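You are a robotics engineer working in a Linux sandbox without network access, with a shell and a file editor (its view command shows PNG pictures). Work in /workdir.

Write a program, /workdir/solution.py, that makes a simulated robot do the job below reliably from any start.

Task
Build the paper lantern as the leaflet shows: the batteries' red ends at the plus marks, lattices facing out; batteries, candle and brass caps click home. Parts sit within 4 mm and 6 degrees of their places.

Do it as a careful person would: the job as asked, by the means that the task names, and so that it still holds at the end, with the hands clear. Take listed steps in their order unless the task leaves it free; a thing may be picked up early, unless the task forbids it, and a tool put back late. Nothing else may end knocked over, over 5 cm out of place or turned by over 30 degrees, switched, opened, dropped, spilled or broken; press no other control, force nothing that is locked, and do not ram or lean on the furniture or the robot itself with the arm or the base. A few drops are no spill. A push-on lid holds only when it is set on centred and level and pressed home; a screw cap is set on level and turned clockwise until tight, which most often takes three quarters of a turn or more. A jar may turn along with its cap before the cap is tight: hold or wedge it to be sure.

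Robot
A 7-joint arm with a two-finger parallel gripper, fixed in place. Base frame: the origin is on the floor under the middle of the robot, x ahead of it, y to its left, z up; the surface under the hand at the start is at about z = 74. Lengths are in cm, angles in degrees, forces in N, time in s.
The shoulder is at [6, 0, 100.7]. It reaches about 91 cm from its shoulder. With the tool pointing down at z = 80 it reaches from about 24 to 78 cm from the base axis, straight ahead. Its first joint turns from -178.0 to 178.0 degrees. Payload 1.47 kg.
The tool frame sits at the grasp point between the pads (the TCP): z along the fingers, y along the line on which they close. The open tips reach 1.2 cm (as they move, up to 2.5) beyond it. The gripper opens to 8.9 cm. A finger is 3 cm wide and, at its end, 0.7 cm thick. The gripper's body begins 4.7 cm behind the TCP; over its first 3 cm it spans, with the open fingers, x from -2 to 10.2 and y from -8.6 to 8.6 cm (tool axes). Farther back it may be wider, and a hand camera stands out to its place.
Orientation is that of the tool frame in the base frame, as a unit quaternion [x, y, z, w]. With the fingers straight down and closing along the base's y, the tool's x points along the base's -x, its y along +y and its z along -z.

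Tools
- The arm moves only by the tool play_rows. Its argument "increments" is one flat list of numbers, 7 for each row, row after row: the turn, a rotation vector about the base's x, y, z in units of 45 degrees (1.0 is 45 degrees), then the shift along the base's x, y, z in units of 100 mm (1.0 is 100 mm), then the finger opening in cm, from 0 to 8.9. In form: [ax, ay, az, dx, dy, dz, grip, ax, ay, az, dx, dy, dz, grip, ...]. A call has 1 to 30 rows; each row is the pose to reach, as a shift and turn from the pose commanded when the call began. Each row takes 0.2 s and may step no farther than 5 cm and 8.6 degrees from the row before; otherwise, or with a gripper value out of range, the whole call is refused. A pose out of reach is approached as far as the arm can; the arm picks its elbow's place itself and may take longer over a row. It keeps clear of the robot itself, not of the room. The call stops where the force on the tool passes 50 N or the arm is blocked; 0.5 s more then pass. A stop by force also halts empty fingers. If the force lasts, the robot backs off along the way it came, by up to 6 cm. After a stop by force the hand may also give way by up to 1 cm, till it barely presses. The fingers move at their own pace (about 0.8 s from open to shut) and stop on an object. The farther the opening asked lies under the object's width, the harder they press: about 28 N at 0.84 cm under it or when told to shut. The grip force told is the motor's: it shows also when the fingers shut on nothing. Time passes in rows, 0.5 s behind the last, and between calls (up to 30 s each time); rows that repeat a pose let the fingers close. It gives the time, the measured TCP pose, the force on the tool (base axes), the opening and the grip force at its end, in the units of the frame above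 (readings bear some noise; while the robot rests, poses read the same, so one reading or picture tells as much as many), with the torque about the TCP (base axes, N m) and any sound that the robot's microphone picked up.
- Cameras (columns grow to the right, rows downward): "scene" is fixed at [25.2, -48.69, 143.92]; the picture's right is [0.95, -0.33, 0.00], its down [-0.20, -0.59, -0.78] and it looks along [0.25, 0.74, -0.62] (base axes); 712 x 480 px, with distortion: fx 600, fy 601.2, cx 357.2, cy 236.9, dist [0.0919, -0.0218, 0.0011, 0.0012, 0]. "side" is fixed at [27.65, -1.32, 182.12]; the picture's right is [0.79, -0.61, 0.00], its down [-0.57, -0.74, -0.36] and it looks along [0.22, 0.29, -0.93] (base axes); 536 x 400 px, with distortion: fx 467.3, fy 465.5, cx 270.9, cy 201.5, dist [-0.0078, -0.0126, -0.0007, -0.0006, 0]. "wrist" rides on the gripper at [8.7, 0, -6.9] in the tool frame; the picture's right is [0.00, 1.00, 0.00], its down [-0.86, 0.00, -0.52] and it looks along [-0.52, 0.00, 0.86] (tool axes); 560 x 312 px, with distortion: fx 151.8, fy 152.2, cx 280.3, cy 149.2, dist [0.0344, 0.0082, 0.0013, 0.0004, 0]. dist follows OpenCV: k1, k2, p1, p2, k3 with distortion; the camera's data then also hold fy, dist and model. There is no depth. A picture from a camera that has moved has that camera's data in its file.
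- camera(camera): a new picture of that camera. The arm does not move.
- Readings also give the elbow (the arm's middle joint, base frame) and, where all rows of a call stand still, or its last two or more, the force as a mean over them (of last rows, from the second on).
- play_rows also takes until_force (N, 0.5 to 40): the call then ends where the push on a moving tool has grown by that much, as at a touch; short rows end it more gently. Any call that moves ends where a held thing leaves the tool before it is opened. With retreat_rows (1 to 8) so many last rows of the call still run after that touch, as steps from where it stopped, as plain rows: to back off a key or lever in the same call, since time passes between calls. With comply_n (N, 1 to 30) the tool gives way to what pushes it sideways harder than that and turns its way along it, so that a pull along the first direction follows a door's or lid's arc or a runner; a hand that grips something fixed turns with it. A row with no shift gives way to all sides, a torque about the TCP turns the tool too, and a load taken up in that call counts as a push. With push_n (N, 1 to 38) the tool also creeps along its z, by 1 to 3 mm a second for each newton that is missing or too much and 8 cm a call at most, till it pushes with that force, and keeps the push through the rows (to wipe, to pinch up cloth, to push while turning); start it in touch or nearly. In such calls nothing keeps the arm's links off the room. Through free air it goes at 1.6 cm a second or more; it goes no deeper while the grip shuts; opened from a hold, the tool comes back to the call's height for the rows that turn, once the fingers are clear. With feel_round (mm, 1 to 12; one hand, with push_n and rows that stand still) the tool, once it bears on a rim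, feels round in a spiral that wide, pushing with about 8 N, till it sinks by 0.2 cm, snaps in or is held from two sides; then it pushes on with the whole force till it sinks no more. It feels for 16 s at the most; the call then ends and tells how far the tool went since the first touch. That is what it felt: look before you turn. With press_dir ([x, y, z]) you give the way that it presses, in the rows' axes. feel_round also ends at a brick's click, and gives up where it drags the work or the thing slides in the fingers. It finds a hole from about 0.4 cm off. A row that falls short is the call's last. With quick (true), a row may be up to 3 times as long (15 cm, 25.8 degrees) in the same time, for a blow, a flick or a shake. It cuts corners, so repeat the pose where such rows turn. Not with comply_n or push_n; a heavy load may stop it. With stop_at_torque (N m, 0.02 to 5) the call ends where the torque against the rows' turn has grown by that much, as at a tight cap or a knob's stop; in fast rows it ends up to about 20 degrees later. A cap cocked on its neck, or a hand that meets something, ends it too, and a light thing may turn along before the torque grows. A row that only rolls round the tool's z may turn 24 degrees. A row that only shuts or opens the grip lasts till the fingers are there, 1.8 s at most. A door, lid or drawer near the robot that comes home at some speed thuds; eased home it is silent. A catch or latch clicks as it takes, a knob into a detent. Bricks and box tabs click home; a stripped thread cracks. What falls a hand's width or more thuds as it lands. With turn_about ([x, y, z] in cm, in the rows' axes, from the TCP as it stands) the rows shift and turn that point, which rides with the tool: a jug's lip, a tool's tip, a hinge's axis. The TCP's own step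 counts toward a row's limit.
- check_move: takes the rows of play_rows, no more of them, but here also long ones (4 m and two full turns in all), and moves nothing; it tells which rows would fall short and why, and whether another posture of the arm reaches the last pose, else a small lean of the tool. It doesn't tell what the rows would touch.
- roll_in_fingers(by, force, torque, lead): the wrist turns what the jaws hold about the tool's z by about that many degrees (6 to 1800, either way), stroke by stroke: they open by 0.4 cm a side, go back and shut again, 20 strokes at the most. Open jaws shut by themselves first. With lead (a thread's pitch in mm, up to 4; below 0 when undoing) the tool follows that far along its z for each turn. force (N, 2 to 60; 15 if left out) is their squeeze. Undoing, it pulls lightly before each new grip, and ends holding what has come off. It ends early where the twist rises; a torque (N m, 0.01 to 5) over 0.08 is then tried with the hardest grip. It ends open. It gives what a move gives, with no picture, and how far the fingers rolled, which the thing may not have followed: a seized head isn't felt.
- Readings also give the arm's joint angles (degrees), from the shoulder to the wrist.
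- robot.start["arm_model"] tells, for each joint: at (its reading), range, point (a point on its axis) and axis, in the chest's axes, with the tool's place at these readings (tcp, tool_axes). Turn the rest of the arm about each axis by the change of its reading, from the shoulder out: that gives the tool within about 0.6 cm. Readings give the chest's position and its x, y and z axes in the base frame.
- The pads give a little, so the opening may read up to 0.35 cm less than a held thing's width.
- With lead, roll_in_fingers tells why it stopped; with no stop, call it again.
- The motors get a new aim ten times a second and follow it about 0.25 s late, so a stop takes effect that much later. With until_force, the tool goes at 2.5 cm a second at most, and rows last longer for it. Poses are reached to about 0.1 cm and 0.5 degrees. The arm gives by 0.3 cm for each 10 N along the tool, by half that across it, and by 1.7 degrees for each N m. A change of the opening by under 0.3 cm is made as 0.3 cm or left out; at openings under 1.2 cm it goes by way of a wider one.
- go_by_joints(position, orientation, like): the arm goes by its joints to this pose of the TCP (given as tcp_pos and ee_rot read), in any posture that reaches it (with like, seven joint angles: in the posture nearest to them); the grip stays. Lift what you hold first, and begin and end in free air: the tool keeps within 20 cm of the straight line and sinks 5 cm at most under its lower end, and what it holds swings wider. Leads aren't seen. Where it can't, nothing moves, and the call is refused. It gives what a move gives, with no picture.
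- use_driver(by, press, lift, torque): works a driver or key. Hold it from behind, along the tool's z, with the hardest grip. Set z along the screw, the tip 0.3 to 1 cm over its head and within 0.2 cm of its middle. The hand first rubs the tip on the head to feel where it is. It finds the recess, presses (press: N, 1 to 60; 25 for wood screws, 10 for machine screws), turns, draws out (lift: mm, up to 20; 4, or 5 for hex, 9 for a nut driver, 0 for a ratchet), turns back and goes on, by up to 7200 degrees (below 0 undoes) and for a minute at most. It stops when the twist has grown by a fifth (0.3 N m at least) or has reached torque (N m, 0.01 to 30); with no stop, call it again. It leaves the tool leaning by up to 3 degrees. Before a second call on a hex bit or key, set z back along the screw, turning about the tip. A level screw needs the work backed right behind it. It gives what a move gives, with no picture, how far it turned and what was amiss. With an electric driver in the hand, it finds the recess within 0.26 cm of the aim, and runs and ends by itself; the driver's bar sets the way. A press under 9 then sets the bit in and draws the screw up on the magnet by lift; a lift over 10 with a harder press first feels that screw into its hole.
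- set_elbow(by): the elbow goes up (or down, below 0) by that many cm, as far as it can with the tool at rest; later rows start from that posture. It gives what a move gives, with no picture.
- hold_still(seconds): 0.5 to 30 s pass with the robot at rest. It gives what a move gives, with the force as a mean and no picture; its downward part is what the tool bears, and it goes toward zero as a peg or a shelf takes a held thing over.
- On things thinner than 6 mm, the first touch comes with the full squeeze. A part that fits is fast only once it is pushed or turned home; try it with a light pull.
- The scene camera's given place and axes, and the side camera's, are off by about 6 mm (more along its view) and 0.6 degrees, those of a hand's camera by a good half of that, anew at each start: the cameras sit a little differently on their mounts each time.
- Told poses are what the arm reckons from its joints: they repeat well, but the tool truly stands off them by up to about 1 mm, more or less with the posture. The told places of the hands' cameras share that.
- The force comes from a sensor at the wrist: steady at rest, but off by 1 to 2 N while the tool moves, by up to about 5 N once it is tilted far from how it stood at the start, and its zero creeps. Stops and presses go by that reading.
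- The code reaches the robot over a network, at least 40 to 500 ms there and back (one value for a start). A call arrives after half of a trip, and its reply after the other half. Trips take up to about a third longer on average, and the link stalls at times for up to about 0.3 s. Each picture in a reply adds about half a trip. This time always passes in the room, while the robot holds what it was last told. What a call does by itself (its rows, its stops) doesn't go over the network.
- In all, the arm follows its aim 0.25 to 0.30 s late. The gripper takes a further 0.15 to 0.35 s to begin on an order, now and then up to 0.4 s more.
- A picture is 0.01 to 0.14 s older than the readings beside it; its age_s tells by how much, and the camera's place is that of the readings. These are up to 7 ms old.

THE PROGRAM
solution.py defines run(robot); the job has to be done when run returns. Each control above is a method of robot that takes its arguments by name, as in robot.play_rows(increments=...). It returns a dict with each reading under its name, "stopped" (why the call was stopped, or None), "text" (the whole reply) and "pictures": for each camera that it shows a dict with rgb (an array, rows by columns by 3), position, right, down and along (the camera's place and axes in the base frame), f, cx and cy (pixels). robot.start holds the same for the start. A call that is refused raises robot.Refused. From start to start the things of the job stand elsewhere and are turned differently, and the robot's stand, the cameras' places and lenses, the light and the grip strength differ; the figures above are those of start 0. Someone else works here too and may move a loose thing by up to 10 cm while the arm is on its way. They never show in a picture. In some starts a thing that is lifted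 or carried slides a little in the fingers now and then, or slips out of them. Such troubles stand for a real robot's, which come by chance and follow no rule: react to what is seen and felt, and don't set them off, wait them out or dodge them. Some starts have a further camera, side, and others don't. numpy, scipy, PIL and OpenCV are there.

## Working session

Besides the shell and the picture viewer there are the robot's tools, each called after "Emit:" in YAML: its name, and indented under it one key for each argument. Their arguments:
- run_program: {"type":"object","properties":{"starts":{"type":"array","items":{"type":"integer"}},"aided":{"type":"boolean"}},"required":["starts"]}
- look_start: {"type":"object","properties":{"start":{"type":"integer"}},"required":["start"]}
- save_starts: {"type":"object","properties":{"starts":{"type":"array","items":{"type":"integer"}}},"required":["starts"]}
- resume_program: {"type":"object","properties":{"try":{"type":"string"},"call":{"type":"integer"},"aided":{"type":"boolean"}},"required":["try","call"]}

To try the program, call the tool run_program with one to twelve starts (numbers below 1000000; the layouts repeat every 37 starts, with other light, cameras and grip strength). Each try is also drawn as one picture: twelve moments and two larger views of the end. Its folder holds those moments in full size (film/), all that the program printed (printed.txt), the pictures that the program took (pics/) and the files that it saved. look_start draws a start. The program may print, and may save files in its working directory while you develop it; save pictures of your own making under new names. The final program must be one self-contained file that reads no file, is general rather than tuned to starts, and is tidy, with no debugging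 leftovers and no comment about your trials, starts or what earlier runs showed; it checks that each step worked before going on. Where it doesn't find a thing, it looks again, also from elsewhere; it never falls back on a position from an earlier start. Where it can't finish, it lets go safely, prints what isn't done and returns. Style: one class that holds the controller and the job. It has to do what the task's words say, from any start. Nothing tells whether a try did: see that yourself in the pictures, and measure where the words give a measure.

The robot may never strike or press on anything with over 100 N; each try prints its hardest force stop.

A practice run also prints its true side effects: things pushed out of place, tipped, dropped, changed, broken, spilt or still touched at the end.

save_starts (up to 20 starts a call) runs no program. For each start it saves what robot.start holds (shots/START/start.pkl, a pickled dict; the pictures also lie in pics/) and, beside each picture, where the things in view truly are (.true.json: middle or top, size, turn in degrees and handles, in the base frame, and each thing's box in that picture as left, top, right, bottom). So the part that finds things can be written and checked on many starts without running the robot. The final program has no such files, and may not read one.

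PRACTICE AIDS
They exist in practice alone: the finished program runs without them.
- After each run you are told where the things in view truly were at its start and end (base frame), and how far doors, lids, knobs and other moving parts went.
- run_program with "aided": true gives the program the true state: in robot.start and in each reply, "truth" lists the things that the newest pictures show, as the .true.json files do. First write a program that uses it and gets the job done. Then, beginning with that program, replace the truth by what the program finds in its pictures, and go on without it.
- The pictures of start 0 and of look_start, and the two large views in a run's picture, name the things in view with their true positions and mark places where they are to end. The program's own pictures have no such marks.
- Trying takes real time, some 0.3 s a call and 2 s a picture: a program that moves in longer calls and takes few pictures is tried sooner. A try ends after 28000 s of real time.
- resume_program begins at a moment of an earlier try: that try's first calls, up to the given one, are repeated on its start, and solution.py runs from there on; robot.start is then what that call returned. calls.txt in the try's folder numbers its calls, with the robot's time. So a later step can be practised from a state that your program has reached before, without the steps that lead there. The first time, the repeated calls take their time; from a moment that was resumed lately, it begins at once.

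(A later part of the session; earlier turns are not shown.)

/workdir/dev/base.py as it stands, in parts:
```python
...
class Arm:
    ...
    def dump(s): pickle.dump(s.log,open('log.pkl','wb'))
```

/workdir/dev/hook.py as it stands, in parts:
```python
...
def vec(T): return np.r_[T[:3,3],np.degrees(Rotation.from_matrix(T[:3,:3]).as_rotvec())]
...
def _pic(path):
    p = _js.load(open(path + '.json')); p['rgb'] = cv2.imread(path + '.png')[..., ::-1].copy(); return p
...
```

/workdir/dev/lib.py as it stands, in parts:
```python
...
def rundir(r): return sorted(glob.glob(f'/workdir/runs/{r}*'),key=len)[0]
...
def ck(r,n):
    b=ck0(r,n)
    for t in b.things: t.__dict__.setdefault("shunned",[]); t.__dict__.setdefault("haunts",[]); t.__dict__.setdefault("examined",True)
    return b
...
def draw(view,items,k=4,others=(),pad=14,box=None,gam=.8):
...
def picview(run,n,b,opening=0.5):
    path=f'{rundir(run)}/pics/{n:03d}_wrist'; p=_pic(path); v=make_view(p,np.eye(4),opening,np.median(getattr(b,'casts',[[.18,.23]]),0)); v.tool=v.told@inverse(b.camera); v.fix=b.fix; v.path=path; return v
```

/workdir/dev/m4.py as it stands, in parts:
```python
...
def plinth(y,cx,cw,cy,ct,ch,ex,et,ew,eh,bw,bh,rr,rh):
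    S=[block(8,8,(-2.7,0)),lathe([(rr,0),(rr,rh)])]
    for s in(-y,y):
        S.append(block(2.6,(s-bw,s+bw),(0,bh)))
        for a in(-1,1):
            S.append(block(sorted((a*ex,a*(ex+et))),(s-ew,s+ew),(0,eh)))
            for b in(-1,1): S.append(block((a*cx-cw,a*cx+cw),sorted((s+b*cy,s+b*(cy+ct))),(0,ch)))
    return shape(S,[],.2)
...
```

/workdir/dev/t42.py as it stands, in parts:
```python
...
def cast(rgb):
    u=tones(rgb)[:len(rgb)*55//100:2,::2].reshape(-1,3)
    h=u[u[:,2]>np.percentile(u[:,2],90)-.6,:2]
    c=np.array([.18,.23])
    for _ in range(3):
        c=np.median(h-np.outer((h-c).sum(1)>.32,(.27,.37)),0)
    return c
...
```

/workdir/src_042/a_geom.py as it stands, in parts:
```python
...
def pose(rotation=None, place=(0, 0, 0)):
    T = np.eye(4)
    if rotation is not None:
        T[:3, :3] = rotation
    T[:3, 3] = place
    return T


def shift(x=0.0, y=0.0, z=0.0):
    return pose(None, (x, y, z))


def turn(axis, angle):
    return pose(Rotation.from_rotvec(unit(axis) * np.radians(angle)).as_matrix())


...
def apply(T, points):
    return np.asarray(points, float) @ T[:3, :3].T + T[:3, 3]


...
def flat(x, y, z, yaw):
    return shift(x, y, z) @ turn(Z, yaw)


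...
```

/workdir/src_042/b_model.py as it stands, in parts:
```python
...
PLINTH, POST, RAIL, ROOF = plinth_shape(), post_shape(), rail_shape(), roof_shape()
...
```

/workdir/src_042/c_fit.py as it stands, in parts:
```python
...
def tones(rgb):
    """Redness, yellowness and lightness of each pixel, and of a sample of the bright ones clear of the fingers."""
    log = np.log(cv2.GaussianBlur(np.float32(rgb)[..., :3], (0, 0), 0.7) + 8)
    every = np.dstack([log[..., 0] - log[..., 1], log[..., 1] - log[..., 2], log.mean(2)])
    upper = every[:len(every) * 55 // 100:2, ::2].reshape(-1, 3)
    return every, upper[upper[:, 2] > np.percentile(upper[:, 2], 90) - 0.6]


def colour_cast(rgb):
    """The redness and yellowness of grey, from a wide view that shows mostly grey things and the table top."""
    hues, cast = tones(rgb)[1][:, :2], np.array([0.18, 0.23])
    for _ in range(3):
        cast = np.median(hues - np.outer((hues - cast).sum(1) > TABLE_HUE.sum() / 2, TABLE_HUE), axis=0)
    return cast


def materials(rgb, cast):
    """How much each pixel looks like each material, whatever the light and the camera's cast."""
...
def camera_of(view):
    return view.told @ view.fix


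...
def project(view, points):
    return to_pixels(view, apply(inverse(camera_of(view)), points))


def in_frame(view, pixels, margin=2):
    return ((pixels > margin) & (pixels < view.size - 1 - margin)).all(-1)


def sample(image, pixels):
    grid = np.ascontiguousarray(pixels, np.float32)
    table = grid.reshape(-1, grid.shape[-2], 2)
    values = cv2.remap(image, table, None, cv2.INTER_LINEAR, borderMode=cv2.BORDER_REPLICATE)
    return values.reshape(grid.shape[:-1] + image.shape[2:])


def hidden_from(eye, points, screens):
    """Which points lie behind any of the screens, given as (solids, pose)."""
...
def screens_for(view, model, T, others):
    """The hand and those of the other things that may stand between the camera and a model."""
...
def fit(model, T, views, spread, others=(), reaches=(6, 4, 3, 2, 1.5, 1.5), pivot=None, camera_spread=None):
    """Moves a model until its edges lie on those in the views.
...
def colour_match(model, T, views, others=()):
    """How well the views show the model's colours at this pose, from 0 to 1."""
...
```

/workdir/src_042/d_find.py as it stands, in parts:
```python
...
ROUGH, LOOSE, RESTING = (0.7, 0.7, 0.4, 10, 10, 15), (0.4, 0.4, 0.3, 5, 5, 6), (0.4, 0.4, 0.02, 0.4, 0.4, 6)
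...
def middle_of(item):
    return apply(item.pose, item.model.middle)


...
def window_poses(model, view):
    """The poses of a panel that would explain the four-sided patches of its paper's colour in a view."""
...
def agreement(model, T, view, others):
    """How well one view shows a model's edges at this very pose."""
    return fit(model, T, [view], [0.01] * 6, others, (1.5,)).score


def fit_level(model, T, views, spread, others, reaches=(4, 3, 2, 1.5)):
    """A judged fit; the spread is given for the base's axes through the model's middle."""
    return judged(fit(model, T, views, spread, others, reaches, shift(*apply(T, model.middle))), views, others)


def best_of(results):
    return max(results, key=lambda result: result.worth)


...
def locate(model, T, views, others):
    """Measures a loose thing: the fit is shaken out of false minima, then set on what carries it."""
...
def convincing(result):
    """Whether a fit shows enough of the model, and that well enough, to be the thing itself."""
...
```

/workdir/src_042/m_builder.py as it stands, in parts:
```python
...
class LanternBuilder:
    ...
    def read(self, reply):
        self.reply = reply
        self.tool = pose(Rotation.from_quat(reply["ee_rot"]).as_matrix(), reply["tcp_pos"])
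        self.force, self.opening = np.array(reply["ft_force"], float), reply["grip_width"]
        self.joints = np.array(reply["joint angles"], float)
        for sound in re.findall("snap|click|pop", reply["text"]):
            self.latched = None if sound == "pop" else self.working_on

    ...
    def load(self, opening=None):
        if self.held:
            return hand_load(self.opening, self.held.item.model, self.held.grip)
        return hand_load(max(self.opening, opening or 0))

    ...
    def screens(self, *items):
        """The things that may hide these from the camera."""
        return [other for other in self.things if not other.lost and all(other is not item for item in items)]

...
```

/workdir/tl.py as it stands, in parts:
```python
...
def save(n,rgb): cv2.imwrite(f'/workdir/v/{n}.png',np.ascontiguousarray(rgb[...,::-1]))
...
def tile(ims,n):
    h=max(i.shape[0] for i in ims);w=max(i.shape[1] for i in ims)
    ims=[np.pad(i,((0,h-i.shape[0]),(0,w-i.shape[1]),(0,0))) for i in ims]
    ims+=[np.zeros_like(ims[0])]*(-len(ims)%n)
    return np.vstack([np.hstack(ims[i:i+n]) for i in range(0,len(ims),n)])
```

View /workdir/v/t1.png

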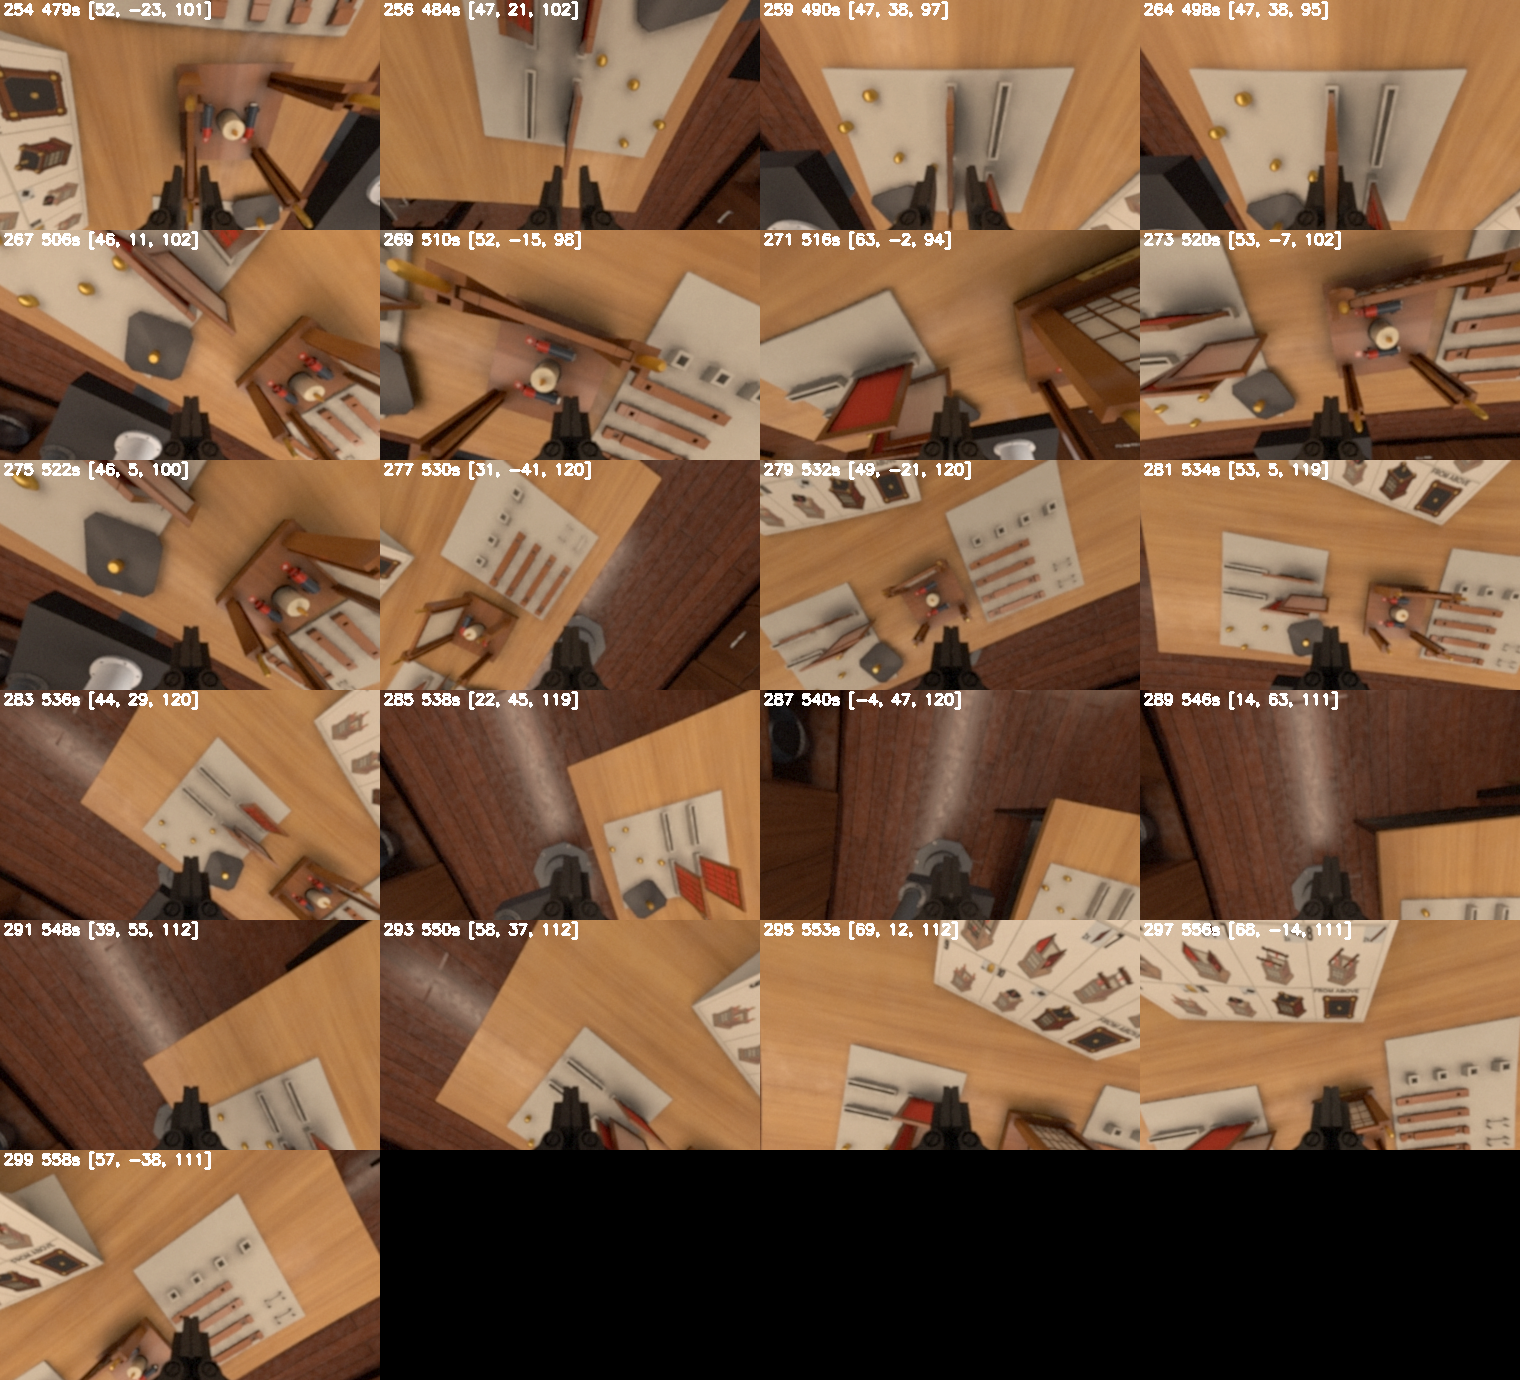

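```bash
cd /workdir && sed -n '/^def tones/,/^def make_view/p' src/c_fit.py; grep -n -B1 -A12 "^def panel_shape" src/b_model.py | cut -d- -f2- | cut -c1-140; cat > dev/t78.py <<'EOF'
"043_115 offline"
exec(open('/workdir/dev/lib.py').read())
run='043_start115'; d=rundir(run)
ns=sorted(int(f.split('/')[-1].split('_')[0]) for f in glob.glob(d+'/pics/*wrist.png'))
n=[int(x.split()[0]) for x in open(rundir('038_start41')+'/log.txt') if '--- cream' in x][-1]; b=ck('038_start41',n)
b.casts=[colour_cast(_pic(f'{d}/pics/{k:03d}_wrist')['rgb']) for k in ns[:5]]; b.fix=np.eye(4)
cal=[picview(run,k,b,8) for k in ns[5:9]]
for _ in range(2): r=fit(PLINTH,b.plinth.pose,cal,(.2,.2,.03,.1,.1,.5),[],(8,6,4,3,2,1.5,1.5),camera_spread=(.4,.4,.6,.5,.5,.5))
b.fix=cal[0].fix
item=next(t for t in b.things if t.model.name=='cream panel' and t.carrier is not b.plinth); item.lost=True; item.carrier=None; others=b.screens(item)
calls=[int(l.split()[0]) for l in open(d+'/calls.txt') if l.split()[-1]=='camera']; num=dict(zip(calls,ns[1:]))
V=lambda c: picview(run,num[c],b,0)
if sys.argv[0].endswith('t78.py'):
  print('cal',r.score,vec(b.fix),np.median(b.casts,0))
  vs=[V(c) for c in (267,271,273,275,281,283,295,297)]; m=item.model
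  res=best_of(fit_level(m,flat(46.7,10.9,80.2,yaw)@turn(X,lean)@turn(Y,90)@shift(z=-5.9),vs,ROUGH,others,(8,6,4,3,2,1.5)) for yaw in (-100,-90,-80,80,90,100) for lean in (-20,-10,0,10,20))
  res=locate(m,res.pose,vs,others); print(middle_of(res),res.pose[:3,:3].T.ravel(),res.score,res.colour,res.worth,convincing(res)); pickle.dump(res.pose,open('/tmp/p115.pkl','wb'))
  ims=[]
  for v in vs:
    ws=list(window_poses(m,v)); print(v.path[-9:],'colour',round(colour_match(m,res.pose,[v],others),2),'agree',round(agreement(m,res.pose,v,others),2),'nearest proposal',min([round(np.linalg.norm(apply(T,m.middle)-middle_of(res)),1) for T in ws] or [99]))
    a=draw(v,[(m,res.pose)],230,others); sm=v.smooth; v.smooth=np.dstack([v.materials[m.face[0][0]]]*3).astype(np.float32); ims.append(np.vstack([a,draw(v,[(m,res.pose)],230,others)])); v.smooth=sm
  save('t1',tile(ims,8))
EOF
python dev/t78.py
```

```text
def tones(rgb):
    """Redness, yellowness and lightness of each pixel, and of a sample of the bright ones clear of the fingers."""
    log = np.log(cv2.GaussianBlur(np.float32(rgb)[..., :3], (0, 0), 0.7) + 8)
    every = np.dstack([log[..., 0] - log[..., 1], log[..., 1] - log[..., 2], log.mean(2)])
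    upper = every[:len(every) * 55 // 100:2, ::2].reshape(-1, 3)
    return every, upper[upper[:, 2] > np.percentile(upper[:, 2], 90) - 0.6]


def colour_cast(rgb):
    """The redness and yellowness of grey, from a wide view that shows mostly grey things and the table top."""
    hues, cast = tones(rgb)[1][:, :2], np.array([0.18, 0.23])
    for _ in range(3):
        cast = np.median(hues - np.outer((hues - cast).sum(1) > TABLE_HUE.sum() / 2, TABLE_HUE), axis=0)
    return cast


def materials(rgb, cast):
    """How much each pixel looks like each material, whatever the light and the camera's cast."""
    every, bright = tones(rgb)
    tint = (bright[:, :2] - cast).sum(1)
    grey, board = bright[tint < 0.21], bright[tint > 0.39]
    white = np.clip(np.median(grey[:, :2], axis=0), cast - 0.05, cast + 0.05) if len(grey) > 300 else cast
    level = np.median((board if len(board) > 300 else bright)[:, 2])
    red, yellow, light = np.float32(every - (*white, level)).transpose(2, 0, 1)
    tint, woody = red + yellow, red - 0.75 * yellow - 0.06 * light
    return dict(
        grey=ramp(tint, 0.38, 0.22) * ramp(light, -1.2, -0.8), pale=ramp(tint, 0.38, 0.22) * ramp(light, -0.4, -0.2),
        table=ramp(tint, 0.3, 0.4) * ramp(woody, 0.1, 0.06) * ramp(light, -0.6, -0.4),
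        wood=ramp(woody, 0.05, 0.1) * ramp(woody, 0.5, 0.4) * ramp(red, 0.1, 0.2),
        timber=ramp(red, 0.1, 0.25) * ramp(light, 0.1, -0.2),
        red=ramp(red - yellow, 0.3, 0.5), pink=ramp(red - yellow, 0.22, 0.45),
        dark=ramp(tint, 0.15, 0) * ramp(light, 0, -0.2),
        brass=ramp(yellow - red, 0.2, 0.4), flame=ramp(yellow - red, 0.08, 0.2) * ramp(yellow, 0.15, 0.3),
        cream=ramp(yellow, 0.02, 0.06) * ramp(yellow, 0.26, 0.18) * ramp(red, 0.15, 0.09) * ramp(light, 0, 0.3))


def make_view(picture, tool, opening, cast):

129:def panel_shape(name, paper):
    """The origin lies in the lower edge; the lattice faces -y."""
    window = apply(shift(z=5.9) @ turn(X, 90), WINDOW)
    marks = loop(window - 0.3 * Y, -Y) + loop(window + 0.3 * Y, Y)
    columns, rows = np.linspace(-3.5, 3.5, 5), (1.45, 4.5, 7.3, 10.35)
    frame = np.vstack([spots((-4.9, 4.9), [0], rows), spots(columns, [0], (0.4, 11.4))])
    face = [(paper, spots(columns, [0], rows)), ("timber", frame)]
    return shape(name, [block(5.45, 0.3, (0, 11.8))], marks, lies=[np.eye(4)], twins=1,
                 colours=[("timber", spots([-4, -2, 0, 2, 4], [0], [11.4]))], face=face)


def rail_shape():
    """The origin is the middle; the notches face +z."""
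cal 0.5250667507069843 [-0.06  0.14 -0.34 -0.04  0.15 -0.35] [0.17 0.22]
[46.57 10.86 80.24] [ 0.2   0.   -0.98 -0.98 -0.02 -0.21 -0.02  1.   -0.  ] 0.5100216332447312 0.7022806377635477 0.3961391467124198 False
307_wrist colour 0.65 agree 0.59 nearest proposal 11.5
311_wrist colour 0.88 agree 0.55 nearest proposal 1.7
313_wrist colour 0.71 agree 0.55 nearest proposal 15.6
315_wrist colour 0.74 agree 0.44 nearest proposal 26.0
322_wrist colour 0.61 agree 0.5 nearest proposal 26.8
324_wrist colour 0.53 agree 0.37 nearest proposal 5.0
336_wrist colour 0.69 agree 0.43 nearest proposal 27.5
338_wrist colour 0.69 agree 0.49 nearest proposal 26.2
```

View /workdir/v/t1.png

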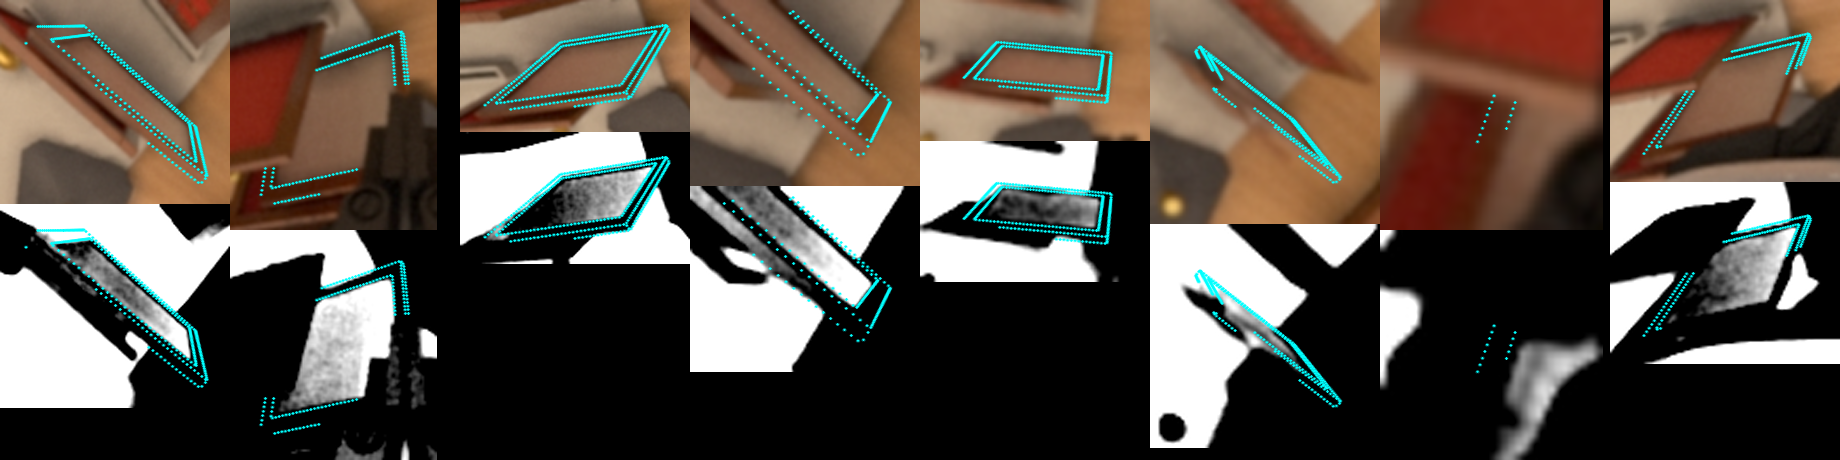

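```bash
cd /workdir && grep -n "^TABLE_HUE\|^PANELS\|panel_shape(" src/*.py | cut -c1-170; cat > dev/t79.py <<'EOF'
exec(open('/workdir/dev/t78.py').read())
T=pickle.load(open('/tmp/p115.pkl','rb')); m=item.model; cast=np.median(b.casts,0)
for c in (267,271,273,275,281,297):
    v=V(c); every,_=tones(_pic(v.path)['rgb']); tint=np.float32(every[...,0]+every[...,1]-cast.sum()); red=np.float32(every[...,0]-cast[0]); eye=camera_of(v)[:3,3]; side=np.sign((eye-T[:3,3])@T[:3,1])
    for name,g in m.face:
        P=apply(T,g+.3*side*Y*(name=='timber')); px=project(v,P); ok=in_frame(v,px)&~hidden_from(eye,P,screens_for(v,m,T,others))
        if ok.sum()>3: print(c,name,'tint',np.percentile(sample(tint,px[ok]),[10,50,90]),'light',np.percentile(sample(np.float32(every[...,2]),px[ok]),[10,50,90]))
EOF
python dev/t79.py; ls -d runs/034_* runs/035_* | wc -l; grep -l "found.*cream" runs/03[45]*/log.txt | wc -l
```

```text
src/b_model.py:129:def panel_shape(name, paper):
src/b_model.py:192:CREAM_PANEL, RED_PANEL = PANELS = panel_shape("cream panel", "grey"), panel_shape("red panel", "red")
src/c_fit.py:6:TABLE_HUE = np.array([0.27, 0.37])
267 grey tint [0.2  0.32 0.39] light [4.23 4.47 4.58]
267 timber tint [0.17 0.42 0.82] light [3.75 4.13 4.37]
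271 grey tint [0.19 0.26 0.32] light [4.23 4.38 4.44]
271 timber tint [0.57 0.87 1.45] light [3.14 3.39 3.59]
273 grey tint [0.25 0.31 0.37] light [4.17 4.44 4.5 ]
273 timber tint [0.25 0.44 1.02] light [3.52 3.85 4.06]
275 grey tint [0.18 0.27 0.38] light [4.19 4.43 4.6 ]
275 timber tint [0.31 0.8  1.01] light [3.7  3.94 4.15]
281 grey tint [0.29 0.33 0.41] light [4.25 4.39 4.5 ]
281 timber tint [0.26 0.62 0.88] light [3.83 3.93 4.08]
297 grey tint [0.23 0.31 0.38] light [4.27 4.35 4.5 ]
297 timber tint [0.43 0.69 0.76] light [3.59 3.71 3.8 ]
14
9
```

```bash
cd /workdir && ls && wc -l src/* && cat dev/p49.py | head -40 && cat dev/t78.py
```

```text
build.py
dev
final_028.py
final_039.py
final_043.py
pics
runs
shots
solution.py
src
src_021
src_022
src_024
src_025
src_026
src_027
src_030
src_031
src_031b
src_032
src_033
src_036
src_039
src_040
src_042
start0
tl.py
v
   214 src/a_geom.py
   273 src/b_model.py
   216 src/c_fit.py
   336 src/d_find.py
   520 src/e_plan.py
   869 src/m_builder.py
  2428 total
import re
def sub(f,a,b):
    p='/workdir/src/'+f; s=open(p).read(); assert s.count(a)==1,(f,a,s.count(a)); open(p,'w').write(s.replace(a,b))
s=open('/workdir/src/e_plan.py').read()
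old=s[s.index('def route(start, goal, load, room):'):s.index('# Heading and pitch of the hand, and how far')]
sub('e_plan.py',old,'''def drawn_back(p, distance):
    """A polar pose drawn back along the fingers."""
    q = to_polar(from_polar(p) @ shift(z=-distance))
    return np.r_[q[:5], q[5] + 360 * round((p[5] - q[5]) / 360)]


def route(start, goal, load, room):
    """Rows between two polar poses, over what stands between them and out from under what overhangs them, or None."""
    ends = np.array([gap(from_polar(p), load, room) - 0.1 for p in (start, goal)])
    for back_out, back_in, (berth, most) in itertools.product((0, 6), (0, 6), ((1.2, 1.0), (0.6, 0.1))):
        first, last = drawn_back(start, back_out), drawn_back(goal, back_in)
        leaving, arriving = np.minimum(ends, most)
        for height in np.r_[0, np.arange(min(first[2], last[2]) + 3, 122, 3)]:
            vias = [start, first, raised(first, height), raised(last, height), last, goal]
            legs = [(a, b, need) for a, b, need in zip(vias, vias[1:], (leaving, leaving, berth, arriving, arriving))
                    if np.abs(a - b).max() > 1e-3]
            if all(gap(T, load, room) >= need for a, b, need in legs for T in polar_leg(a, b, 2.0)):
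                return [T for a, b, _ in legs for T in polar_leg(a, b) + [from_polar(b)]] or [from_polar(goal)]
    return None


''')
sub('m_builder.py','''    def move(self, item, T):
''','''    def is_built_in(self, result):
        """Whether a fit has landed on a part that the lantern already holds."""
        thickness = np.ptp(result.model.corners, axis=0).min()
        return any(np.linalg.norm(middle_of(part) - middle_of(result)) < 0.9 * thickness
                   for part in self.carried(self.plinth) if part.model is result.model)

    def move(self, item, T):
''')
sub('m_builder.py','''            result, views = alone, views[-1:]
''','''            result, views = alone, views[-1:]
        if self.is_built_in(result):
            return False
"043_115 offline"
exec(open('/workdir/dev/lib.py').read())
run='043_start115'; d=rundir(run)
ns=sorted(int(f.split('/')[-1].split('_')[0]) for f in glob.glob(d+'/pics/*wrist.png'))
n=[int(x.split()[0]) for x in open(rundir('038_start41')+'/log.txt') if '--- cream' in x][-1]; b=ck('038_start41',n)
b.casts=[colour_cast(_pic(f'{d}/pics/{k:03d}_wrist')['rgb']) for k in ns[:5]]; b.fix=np.eye(4)
cal=[picview(run,k,b,8) for k in ns[5:9]]
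for _ in range(2): r=fit(PLINTH,b.plinth.pose,cal,(.2,.2,.03,.1,.1,.5),[],(8,6,4,3,2,1.5,1.5),camera_spread=(.4,.4,.6,.5,.5,.5))
b.fix=cal[0].fix
item=next(t for t in b.things if t.model.name=='cream panel' and t.carrier is not b.plinth); item.lost=True; item.carrier=None; others=b.screens(item)
calls=[int(l.split()[0]) for l in open(d+'/calls.txt') if l.split()[-1]=='camera']; num=dict(zip(calls,ns[1:]))
V=lambda c: picview(run,num[c],b,0)
if sys.argv[0].endswith('t78.py'):
  print('cal',r.score,vec(b.fix),np.median(b.casts,0))
  vs=[V(c) for c in (267,271,273,275,281,283,295,297)]; m=item.model
  res=best_of(fit_level(m,flat(46.7,10.9,80.2,yaw)@turn(X,lean)@turn(Y,90)@shift(z=-5.9),vs,ROUGH,others,(8,6,4,3,2,1.5)) for yaw in (-100,-90,-80,80,90,100) for lean in (-20,-10,0,10,20))
  res=locate(m,res.pose,vs,others); print(middle_of(res),res.pose[:3,:3].T.ravel(),res.score,res.colour,res.worth,convincing(res)); pickle.dump(res.pose,open('/tmp/p115.pkl','wb'))
  ims=[]
  for v in vs:
    ws=list(window_poses(m,v)); print(v.path[-9:],'colour',round(colour_match(m,res.pose,[v],others),2),'agree',round(agreement(m,res.pose,v,others),2),'nearest proposal',min([round(np.linalg.norm(apply(T,m.middle)-middle_of(res)),1) for T in ws] or [99]))
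    a=draw(v,[(m,res.pose)],230,others); sm=v.smooth; v.smooth=np.dstack([v.materials[m.face[0][0]]]*3).astype(np.float32); ims.append(np.vstack([a,draw(v,[(m,res.pose)],230,others)])); v.smooth=sm
  save('t1',tile(ims,8))
```

```bash
cd /workdir && cat src/b_model.py
```

```text
# ---------------------------------------------------------------- the hand

CAMERA_PLACE = np.array([8.7, 0, -6.9])
SIGHT = unit([-0.38, 0, 0.92])
WIDEST = 8.9
HAND_BODY = [
    solid([(sx * x, sy * y, z) for x, y, z in ((2.0, 4.8, -4.6), (2.3, 5.2, -5.5), (3.7, 5.0, -13))
           for sx in (-1, 1) for sy in (-1, 1)]),
    lathe([(5.0, -13), (5.0, -30)], 10),
    block((-5.5, -3), 2.2, (-13, -8.4))]
HAND_CAMERA = [
    solid([(x, y, z) for x, z in ((7.3, -7.6), (10.1, -5.9), (11.6, -8.5), (8.8, -10.2)) for y in (-1.6, 1.6)]),
    solid([(x, y, z) for x, z in ((8, -8.4), (9, -10), (3, -13.8), (3, -12)) for y in (-0.7, 0.7)])]
FINGER_CACHE = {}


def tip_reach(opening):
    """How far the finger tips stand beyond the TCP."""
    return np.sqrt(5.5 ** 2 - ((opening - 1.8) / 2) ** 2) - 3


def hand_solids(opening):
    """Fingers, links and body in the tool frame."""
    opening = round(opening * 20) / 20
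    if opening not in FINGER_CACHE:
        y, z = opening / 2, tip_reach(opening)
        elbow_y, elbow_z = np.interp(opening, (0, 3.2, 6, 8.9), (5.1, 6.6, 7.7, 8.6)), z - 7.5
        outlines = [(1.5, [(y, z), (y + 0.7, z), (y + 0.7, z - 5), (y, z - 5)]),
                    (1.0, [(y + 0.7, z - 1.5), (y + 1.3, z - 1.5), (y + 1.3, z - 5), (y + 0.7, z - 5)]),
                    (1.6, [(y + 0.1, z - 5), (y + 1.6, z - 4.3), (elbow_y, elbow_z + 0.6),
                           (elbow_y, elbow_z - 0.8), (3, -9.5)])]
        FINGER_CACHE[opening] = [solid([(x, side * y, z) for y, z in outline for x in (-half, half)])
                                 for half, outline in outlines for side in (-1, 1)] + HAND_BODY
    return FINGER_CACHE[opening]


# ---------------------------------------------------------------- the parts
#
# Traits of a model:
#   colours: (material, points) that tell it from other things and from itself turned round
#   face:    the same for a flat thing that has fallen over
#   plan:    (material, x span, y span, weight), how it looks from above at the height plan_z
#   lies:    the ways in which it rests on the ground under that plan
#   twins:   the turns about its z that leave it the same

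ROUND = 24
TABLE = 74.0
MAT_TOP = TABLE + 0.8
CORNERS = [(6, 6), (-6, 6), (-6, -6), (6, -6)]
# The corners of the paper in a panel, from its middle.
WINDOW = np.c_[np.sign(CORNERS) * (4.4, 5.1), np.zeros(4)]


def spots(xs, ys, zs):
    return np.array(list(itertools.product(xs, ys, zs)), float)


def framed(material, x, y, rim):
    """The plan of a rectangle of some material with none of it round about."""
    return [(material, (-x, x), (-y, y), 1)] + [
        (material, *spans, -0.25) for side in (-1, 1)
        for spans in ((sorted((side * (x + rim), side * (x + 2 * rim))), (-y, y)),
                      ((-x, x), sorted((side * (y + rim), side * (y + 2 * rim)))))]


def turned(lies, step):
    return [turn(Z, yaw) @ T for T in lies for yaw in range(0, 360, step)]


def mat_shape(name, holders, colours):
    """The origin lies in the top face; the holders are towards +y."""
    return shape(name, [block(14.4, 16.4, (-0.8, 0))], plain=holders, spacing=1.0, colours=colours,
                 plan=framed("pale", 14, 16, 1.2), plan_z=0.8, lies=turned([shift(z=0.8)], 90), twins=1)


def post_mat_shape():
    holders = [block((x - 1.3, x + 1.3), (4.9, 7.5), (0, 2)) for x in POST_ROW]
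    cradles = [block((7.4, 12.6), (y - 0.4, y + 0.4), (0, 0.4)) for y in (-8.5, -13.5)]
    clips = [block((x - 0.3, x + 0.3), (y + side - 0.15, y + side + 0.15), (0, 1.15))
             for x in (8.1, 11.9) for y in (-8.5, -13.5) for side in (-0.88, 0.88)]
    return mat_shape("mat of the posts", holders + cradles + clips, [("timber", spots(POST_ROW, [6.2], [4, 7, 10]))])


def panel_mat_shape():
    racks = [block((x - 6.2, x + 6.2), (y - 0.9, y + 0.9), (0, 1.4)) for x in (-7.2, 7.2) for y in (0.5, 7.5)]
    return mat_shape("mat of the panels", racks, [("pink", spots([4.5, 7.2, 9.9], [0.5, 7.5], [4, 8]))])


def leaflet_shape():
    """The origin lies in the lower edge; the board leans back towards +y."""
    board = solid([(x, y + back, z) for x in (-20.5, 20.5) for y, z in ((0, 0), (14.5, 25.1)) for back in (0, 0.3)])
    plan = [("grey", (-20, 20), (0.3, 6), 1), ("table", (-20, 20), (0.3, 6), -0.5),
            ("grey", (-20, 20), (-3, -0.5), -0.6), ("grey", (-24, -21.5), (-1, 0.5), -0.2),
            ("grey", (21.5, 24), (-1, 0.5), -0.2)]
    return shape("leaflet", [board], spacing=1.5, colours=[("grey", spots(range(-18, 19, 6), [0.4], [0.7]))],
                 plan=plan, plan_z=0, lies=[np.eye(4)], twins=1,
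                 room=[solid([(x, y, z) for x in (-22.5, 22.5) for y, z in ((-0.4, 0), (13, 27), (19, 27), (19, 0))])])


def plinth_shape():
    """The origin lies in the top face; the plus marks are towards +x."""
    solids = [block(8, 8, (-2.8, 0)), lathe([(2.0, 0), (2.0, 0.7)])]
    marks = [edge for x, y in CORNERS for edge in loop(square(x, y, 0, 0.625), Z)] + loop(ring(1.6, 0.7), Z)
    for y in (-3.4, 3.4):
        solids.append(block(2.6, (y - 0.4, y + 0.4), (0, 0.4)))
        solids += [block(sorted((side * 2.62, side * 2.9)), (y - 0.5, y + 0.5), (0, 1.15)) for side in (-1, 1)]
        solids += [block((x - 0.28, x + 0.28), sorted((y + side * 0.75, y + side * 1.01)), (0, 1.15))
                   for x in (-1.9, 1.9) for side in (-1, 1)]
    colours = [("wood", spots([-5, 5], [-1, 1], [0])), ("wood", spots([-2, 2], [-6, 6], [0])),
               ("pink", spots([3.3, 3.7], [-3.4, 3.4], [0.1]))]
    return shape("plinth", solids, marks, colours=colours, plan=framed("wood", 7.5, 7.5, 1.5), plan_z=2.8,
                 lies=turned([shift(z=2.8)], 90), twins=1)


def post_shape():
    """The origin lies in the shoulder; the grooves face +x and +y."""
    body, rim, floor = (0, 12), 0.375, 0.5
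    tenon = solid(square(0, 0, 0, 0.58) + square(0, 0, -1.7, 0.58) + square(0, 0, -1.85, 0.43))
    solids = [block((-1, floor), (-1, floor), body), block((floor, 1), (-1, -rim), body),
              block((-1, -rim), (floor, 1), body), block((rim, 1), (rim, 1), body),
              lathe([(0.35, 12), (0.35, 13.9), (0.2, 14.4)], 12), tenon]
    lies = [shift(z=height) @ turn(Y, 90 + tilt) @ shift(z=-5.1) @ turn(Z, roll) for roll in (0, 90, 45)
            for tilt, height in ((0, 1), (0, 2.2), (0, 3), (-13, 2.6), (13, 2.6), (-28, 4.5), (28, 4.5))]
    return shape("post", solids, middle=(0, 0, 5.1), plan=framed("wood", 6.5, 0.8, 0.7), plan_z=1.5,
                 colours=[("timber", spots([0], [0], [2, 4, 6, 8, 10])), ("brass", spots([0], [0], [13.2, 13.8]))],
                 lies=turned(lies, 180), twins=1)


def panel_shape(name, paper):
    """The origin lies in the lower edge; the lattice faces -y."""
    window = apply(shift(z=5.9) @ turn(X, 90), WINDOW)
    marks = loop(window - 0.3 * Y, -Y) + loop(window + 0.3 * Y, Y)
    columns, rows = np.linspace(-3.5, 3.5, 5), (1.45, 4.5, 7.3, 10.35)
    frame = np.vstack([spots((-4.9, 4.9), [0], rows), spots(columns, [0], (0.4, 11.4))])
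    face = [(paper, spots(columns, [0], rows)), ("timber", frame)]
    return shape(name, [block(5.45, 0.3, (0, 11.8))], marks, lies=[np.eye(4)], twins=1,
                 colours=[("timber", spots([-4, -2, 0, 2, 4], [0], [11.4]))], face=face)


def rail_shape():
    """The origin is the middle; the notches face +z."""
    solids = [block(8.4, 1, (-0.6, 0)), block(4.95, 1, (0, 0.6)),
              block((-8.4, -7.05), 1, (0, 0.6)), block((7.05, 8.4), 1, (0, 0.6))]
    marks = [edge for x in (-6, 6) for z, normal in ((0, Z), (-0.6, -Z))
             for edge in loop(square(x, 0, z, 0.43), normal)]
    lies = [shift(z=0.6 + 0.4 * abs(np.sin(np.radians(roll)))) @ turn(X, roll) for roll in range(0, 360, 30)]
    return shape("rail", solids, marks, colours=[("wood", spots([-7.7, -4, -2, 0, 2, 4, 7.7], [0], [0]))],
                 plan=framed("wood", 8, 0.7, 0.8), plan_z=1.2, lies=lies, twins=2)


def roof_shape():
    """The origin lies in the plug's lower face."""
    def outline(z):
        return [(a * p, b * q, z) for p, q in ((5.6, 4.0), (4.0, 5.6)) for a in (-1, 1) for b in (-1, 1)]
    solids = [solid(square(0, 0, 0, 4.7) + square(0, 0, 0.2, 4.9) + square(0, 0, 0.6, 4.9)),
              solid(outline(0.6) + outline(0.9) + square(0, 0, 2.2, 0.9)),
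              lathe([(0.88, 2.2), (0.88, 4.2), (0.5, 4.6)], 16)]
    return shape("roof", solids, plan=framed("dark", 5, 5, 1), plan_z=1,
                 lies=[np.eye(4)] + turned([shift(z=0.1) @ turn(X, 7)], 90),
                 colours=[("dark", spots([-3.5, 3.5], [-3.5, 3.5], [1.2])), ("brass", spots([0], [0], [3.2]))],
                 twins=4)


def battery_shape():
    """The origin is the middle; the red end is towards +z."""
    plan = [("red", (1.1, 2.2), (-0.4, 0.4), 0.6), ("dark", (-2.2, 0.5), (-0.4, 0.4), 0.4)]
    return shape("battery", [lathe([(0.68, -2.48), (0.68, 2.38)])], band(0.68, 0.95), spacing=0.2, middle=(0, 0, 0),
                 plan=plan, plan_z=0.7,
                 colours=[("red", spots([0], [0], [1.5, 1.9])), ("dark", spots([0], [0], [-1.8, -0.8, 0]))],
                 lies=[shift(z=0.7 + abs(tilt) / 30) @ turn(Y, 90 + tilt) for tilt in (0, -14, 14)], twins=ROUND)


def candle_shape():
    """The origin lies in the base."""
    solids = [lathe([(1.5, 0), (1.5, 4.25)]), lathe([(0.3, 4.25), (0.44, 4.9), (0.3, 5.7), (0.1, 6.2)], 10)]
    return shape("candle", solids, middle=(0, 0, 2.1), plan=[("cream", (-1.6, 1.6), (-1.2, 1.2), 1)], plan_z=2,
                 colours=[("cream", spots([-0.7, 0.7], [-0.7, 0.7], [1, 2.5])), ("flame", spots([0], [0], [5.1, 5.5]))],
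                 lies=[np.eye(4)] + turned([shift(-2.1, 0, 1.5) @ turn(Y, 90)], 45), twins=ROUND)


def cap_shape():
    """The origin lies in the open end."""
    return shape("cap", [lathe([(0.82, 0), (0.82, 1.2), (0.65, 1.55), (0.3, 1.8)], 20)], spacing=0.15,
                 plan=framed("brass", 0.5, 0.5, 1.2), plan_z=0.85,
                 colours=[("brass", spots([-0.3, 0.3], [-0.3, 0.3], [0.5, 1.1]))],
                 lies=[np.eye(4)] + turned([shift(-0.85, 0, 0.82) @ turn(Y, 90)], 45), twins=ROUND)


POST_ROW = (-9.5, -3, 3.5, 10)
POST_MAT, PANEL_MAT, LEAFLET = post_mat_shape(), panel_mat_shape(), leaflet_shape()
PLINTH, POST, RAIL, ROOF = plinth_shape(), post_shape(), rail_shape(), roof_shape()
CREAM_PANEL, RED_PANEL = PANELS = panel_shape("cream panel", "grey"), panel_shape("red panel", "red")
BATTERY, CANDLE, CAP = battery_shape(), candle_shape(), cap_shape()
RACKED = {
    "mat of the posts": [(POST, shift(x, 6.2, 2)) for x in POST_ROW],
    "mat of the panels": [(model, shift(x, y)) for model, x in ((CREAM_PANEL, -7.2), (RED_PANEL, 7.2))
                          for y in (0.5, 7.5)]}
STOCK = [(PANEL_MAT, 1), (POST_MAT, 1), (LEAFLET, 1), (PLINTH, 1), (ROOF, 1), (RAIL, 4), (CANDLE, 1), (BATTERY, 2),
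         (CAP, 4), (POST, 4), (CREAM_PANEL, 2), (RED_PANEL, 2)]


def leaflet_steps():
    """The seats, step by step as the leaflet shows them."""
    def sides(yaws, T):
        return [turn(Z, yaw) @ shift(y=-6) @ T for yaw in yaws]
    steps = [("batteries", BATTERY, [shift(0, y, 1.1) @ turn(Y, 90) for y in (-3.4, 3.4)], 0.75),
             ("candle", CANDLE, [np.eye(4)], 0.7),
             ("posts", POST, sides((0, 90, 180, 270), shift(x=-6)), 1.85),
             ("cream panels", CREAM_PANEL, sides((0, 180), np.eye(4)), 12),
             ("red panels", RED_PANEL, sides((90, 270), np.eye(4)), 12),
             ("lower rails", RAIL, sides((0, 180), shift(z=12.6)), 2.4),
             ("upper rails", RAIL, sides((90, 270), shift(z=12.6) @ turn(X, 180)), 1.8),
             ("brass caps", CAP, [shift(x, y, 13.2) for x, y in CORNERS], 1.2),
             ("roof", ROOF, [shift(z=12.6)], 0.6)]
    return [(name, [SimpleNamespace(key=(name, k), model=model, pose=T, entry=entry, part=None, tries=0)
                    for k, T in enumerate(poses)]) for name, model, poses, entry in steps]


def way(axes, width, anchor, depth, contacts, least, cost=0.0, slant=0, thinnest=None):
    """A way to take a part: the fingers close along one of the axes (without axes: across z, or slanted that much).

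    The anchor is best held that deep behind the tips; at least so many contacts must lie on the pads.
    A way with a cost only serves to move the part to where it can be taken better; the part may then
    turn between the fingers until it is at its thinnest.
    """
    return SimpleNamespace(axes=axes, width=width, anchor=np.array(anchor, float), depth=depth, contacts=contacts,
                           least=least, cost=cost, slant=slant, thinnest=thinnest or width)


def pinch(axes, width, z, depth, cost, **traits):
    """A way to take a round part by a single point of its axis."""
    return way(axes, width, (0, 0, z), depth, spots([-0.1, 0.1], [-0.1, 0.1], [z]), 4, cost, **traits)


def on_axis(low, high):
    return spots([0], [0], np.arange(low, high + 0.01, 0.1))


FROM_TOP = way([Y], 0.6, (0, 0, 9.8), 2.5, spots(np.arange(-5, 5.1, 0.25), [0], [9.5, 10, 11.5]), 14)
POST_SIDE = np.vstack([on_axis(0.2, 11.8) + (across, across, 0) for across in (-0.6, 0, 0.6)])
RAIL_AXIS = spots(np.arange(-4.5, 4.6, 0.25), [0], [0])
RAIL_SIDE = spots(RAIL_AXIS[:, 0], [0], [-0.4, 0, 0.4])
WAYS = {
    "battery": [way(None, 1.4, (0, 0, 0), 0.4, on_axis(-2.3, 2.3), 9), pinch([Z], 5, 0, 0.45, 1.0)]
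    + [way(None, 1.4, (0, 0, z), 0.4, on_axis(-2.3, 2.3), 7, 1.5) for z in (-1.5, 1.5)],
    "candle": [way(None, 3, (0, 0, 2.6), 1.0, on_axis(0.2, 4.1), 14), pinch([Z], 6.2, 3.1, 1.0, 3.0, thinnest=5.8)]
    + [way(None, 3, (0, 0, z), 1.0, on_axis(0.2, 4.1), 8, 2.0) for z in (0.8, 3.6)],
    "post": [way([X, Y], 2, (0, 0, 9.4), 1.4, on_axis(7, 11.8), 18)]
    + [way([X, Y], 2, (0, 0, z), 1.0, POST_SIDE, 30, 0.6) for z in (2, 5, 7.5, 9.5)]
    + [way(turn(Z, roll)[:3, :2].T, 2.25, (0, 0, z), 0.9, POST_SIDE, 30, 1.5)
       for z in (2, 6, 10) for roll in (-20, 20)],
    "cream panel": [FROM_TOP], "red panel": [FROM_TOP],
    "rail": [way([Y], 2, (0, 0, 0), 0.35, RAIL_SIDE, 9)]
    + [way([turn(X, side * roll)[:3, 1]], 2.3, (0, 0, 0), 0.55, RAIL_AXIS, 9, 1.0, thinnest=2)
       for roll in (11, 22, 31, 40) for side in (-1, 1)]
    + [way([axis], width, (0, 0, 0), depth, RAIL_SIDE, 4, 1.5) for axis, width, depth in ((Y, 2, 0.1), (Z, 1.2, 0.5))],
    "cap": [way(None, 1.64, (0, 0, 0.7), 0.5, on_axis(0.1, 1.2), 7), pinch([Z], 1.8, 0.9, 0.55, 1.5)]
    + [pinch(None, 2.05, 0.75, 0.55, 2.5, slant=slant, thinnest=1.64) for slant in (22, 45, 67)],
    "roof": [way(None, 1.76, (0, 0, 3.4), 0.9, on_axis(2.4, 4.2), 11)]}
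# How far a panel may lean in its rack.
LEANS = (0, -4, 4, -8, 8)
# A panel is the same either way up.
UPENDED = shift(z=11.8) @ turn(Y, 180)
# How far a part is lifted straight up to be clear of its holder.
LIFT = {"post": 2.8}
# From what lean a part that is let go falls back onto its base.
RIGHTS_ITSELF = {"cap": 24, "candle": 16, "rail": 12, "battery": 16}
# The axis that points up when a part is set aside; None lays it on its side.
RESTS = {"battery": [None], "candle": [Z, None], "cap": [Z, None], "post": [Z, None], "rail": [Z, -Z, X, -X]}
# For parts that click: the height at which the fingers press, and their opening.
PRESSING = {"battery": (0.7, 0), "candle": (4.25, 1.8), "cap": (1.8, 0)}
# The least and the most rounds of working a part into its seat.
WORKING = {"batteries": (1, 1), "candle": (0, 0), "brass caps": (0, 0)}
```

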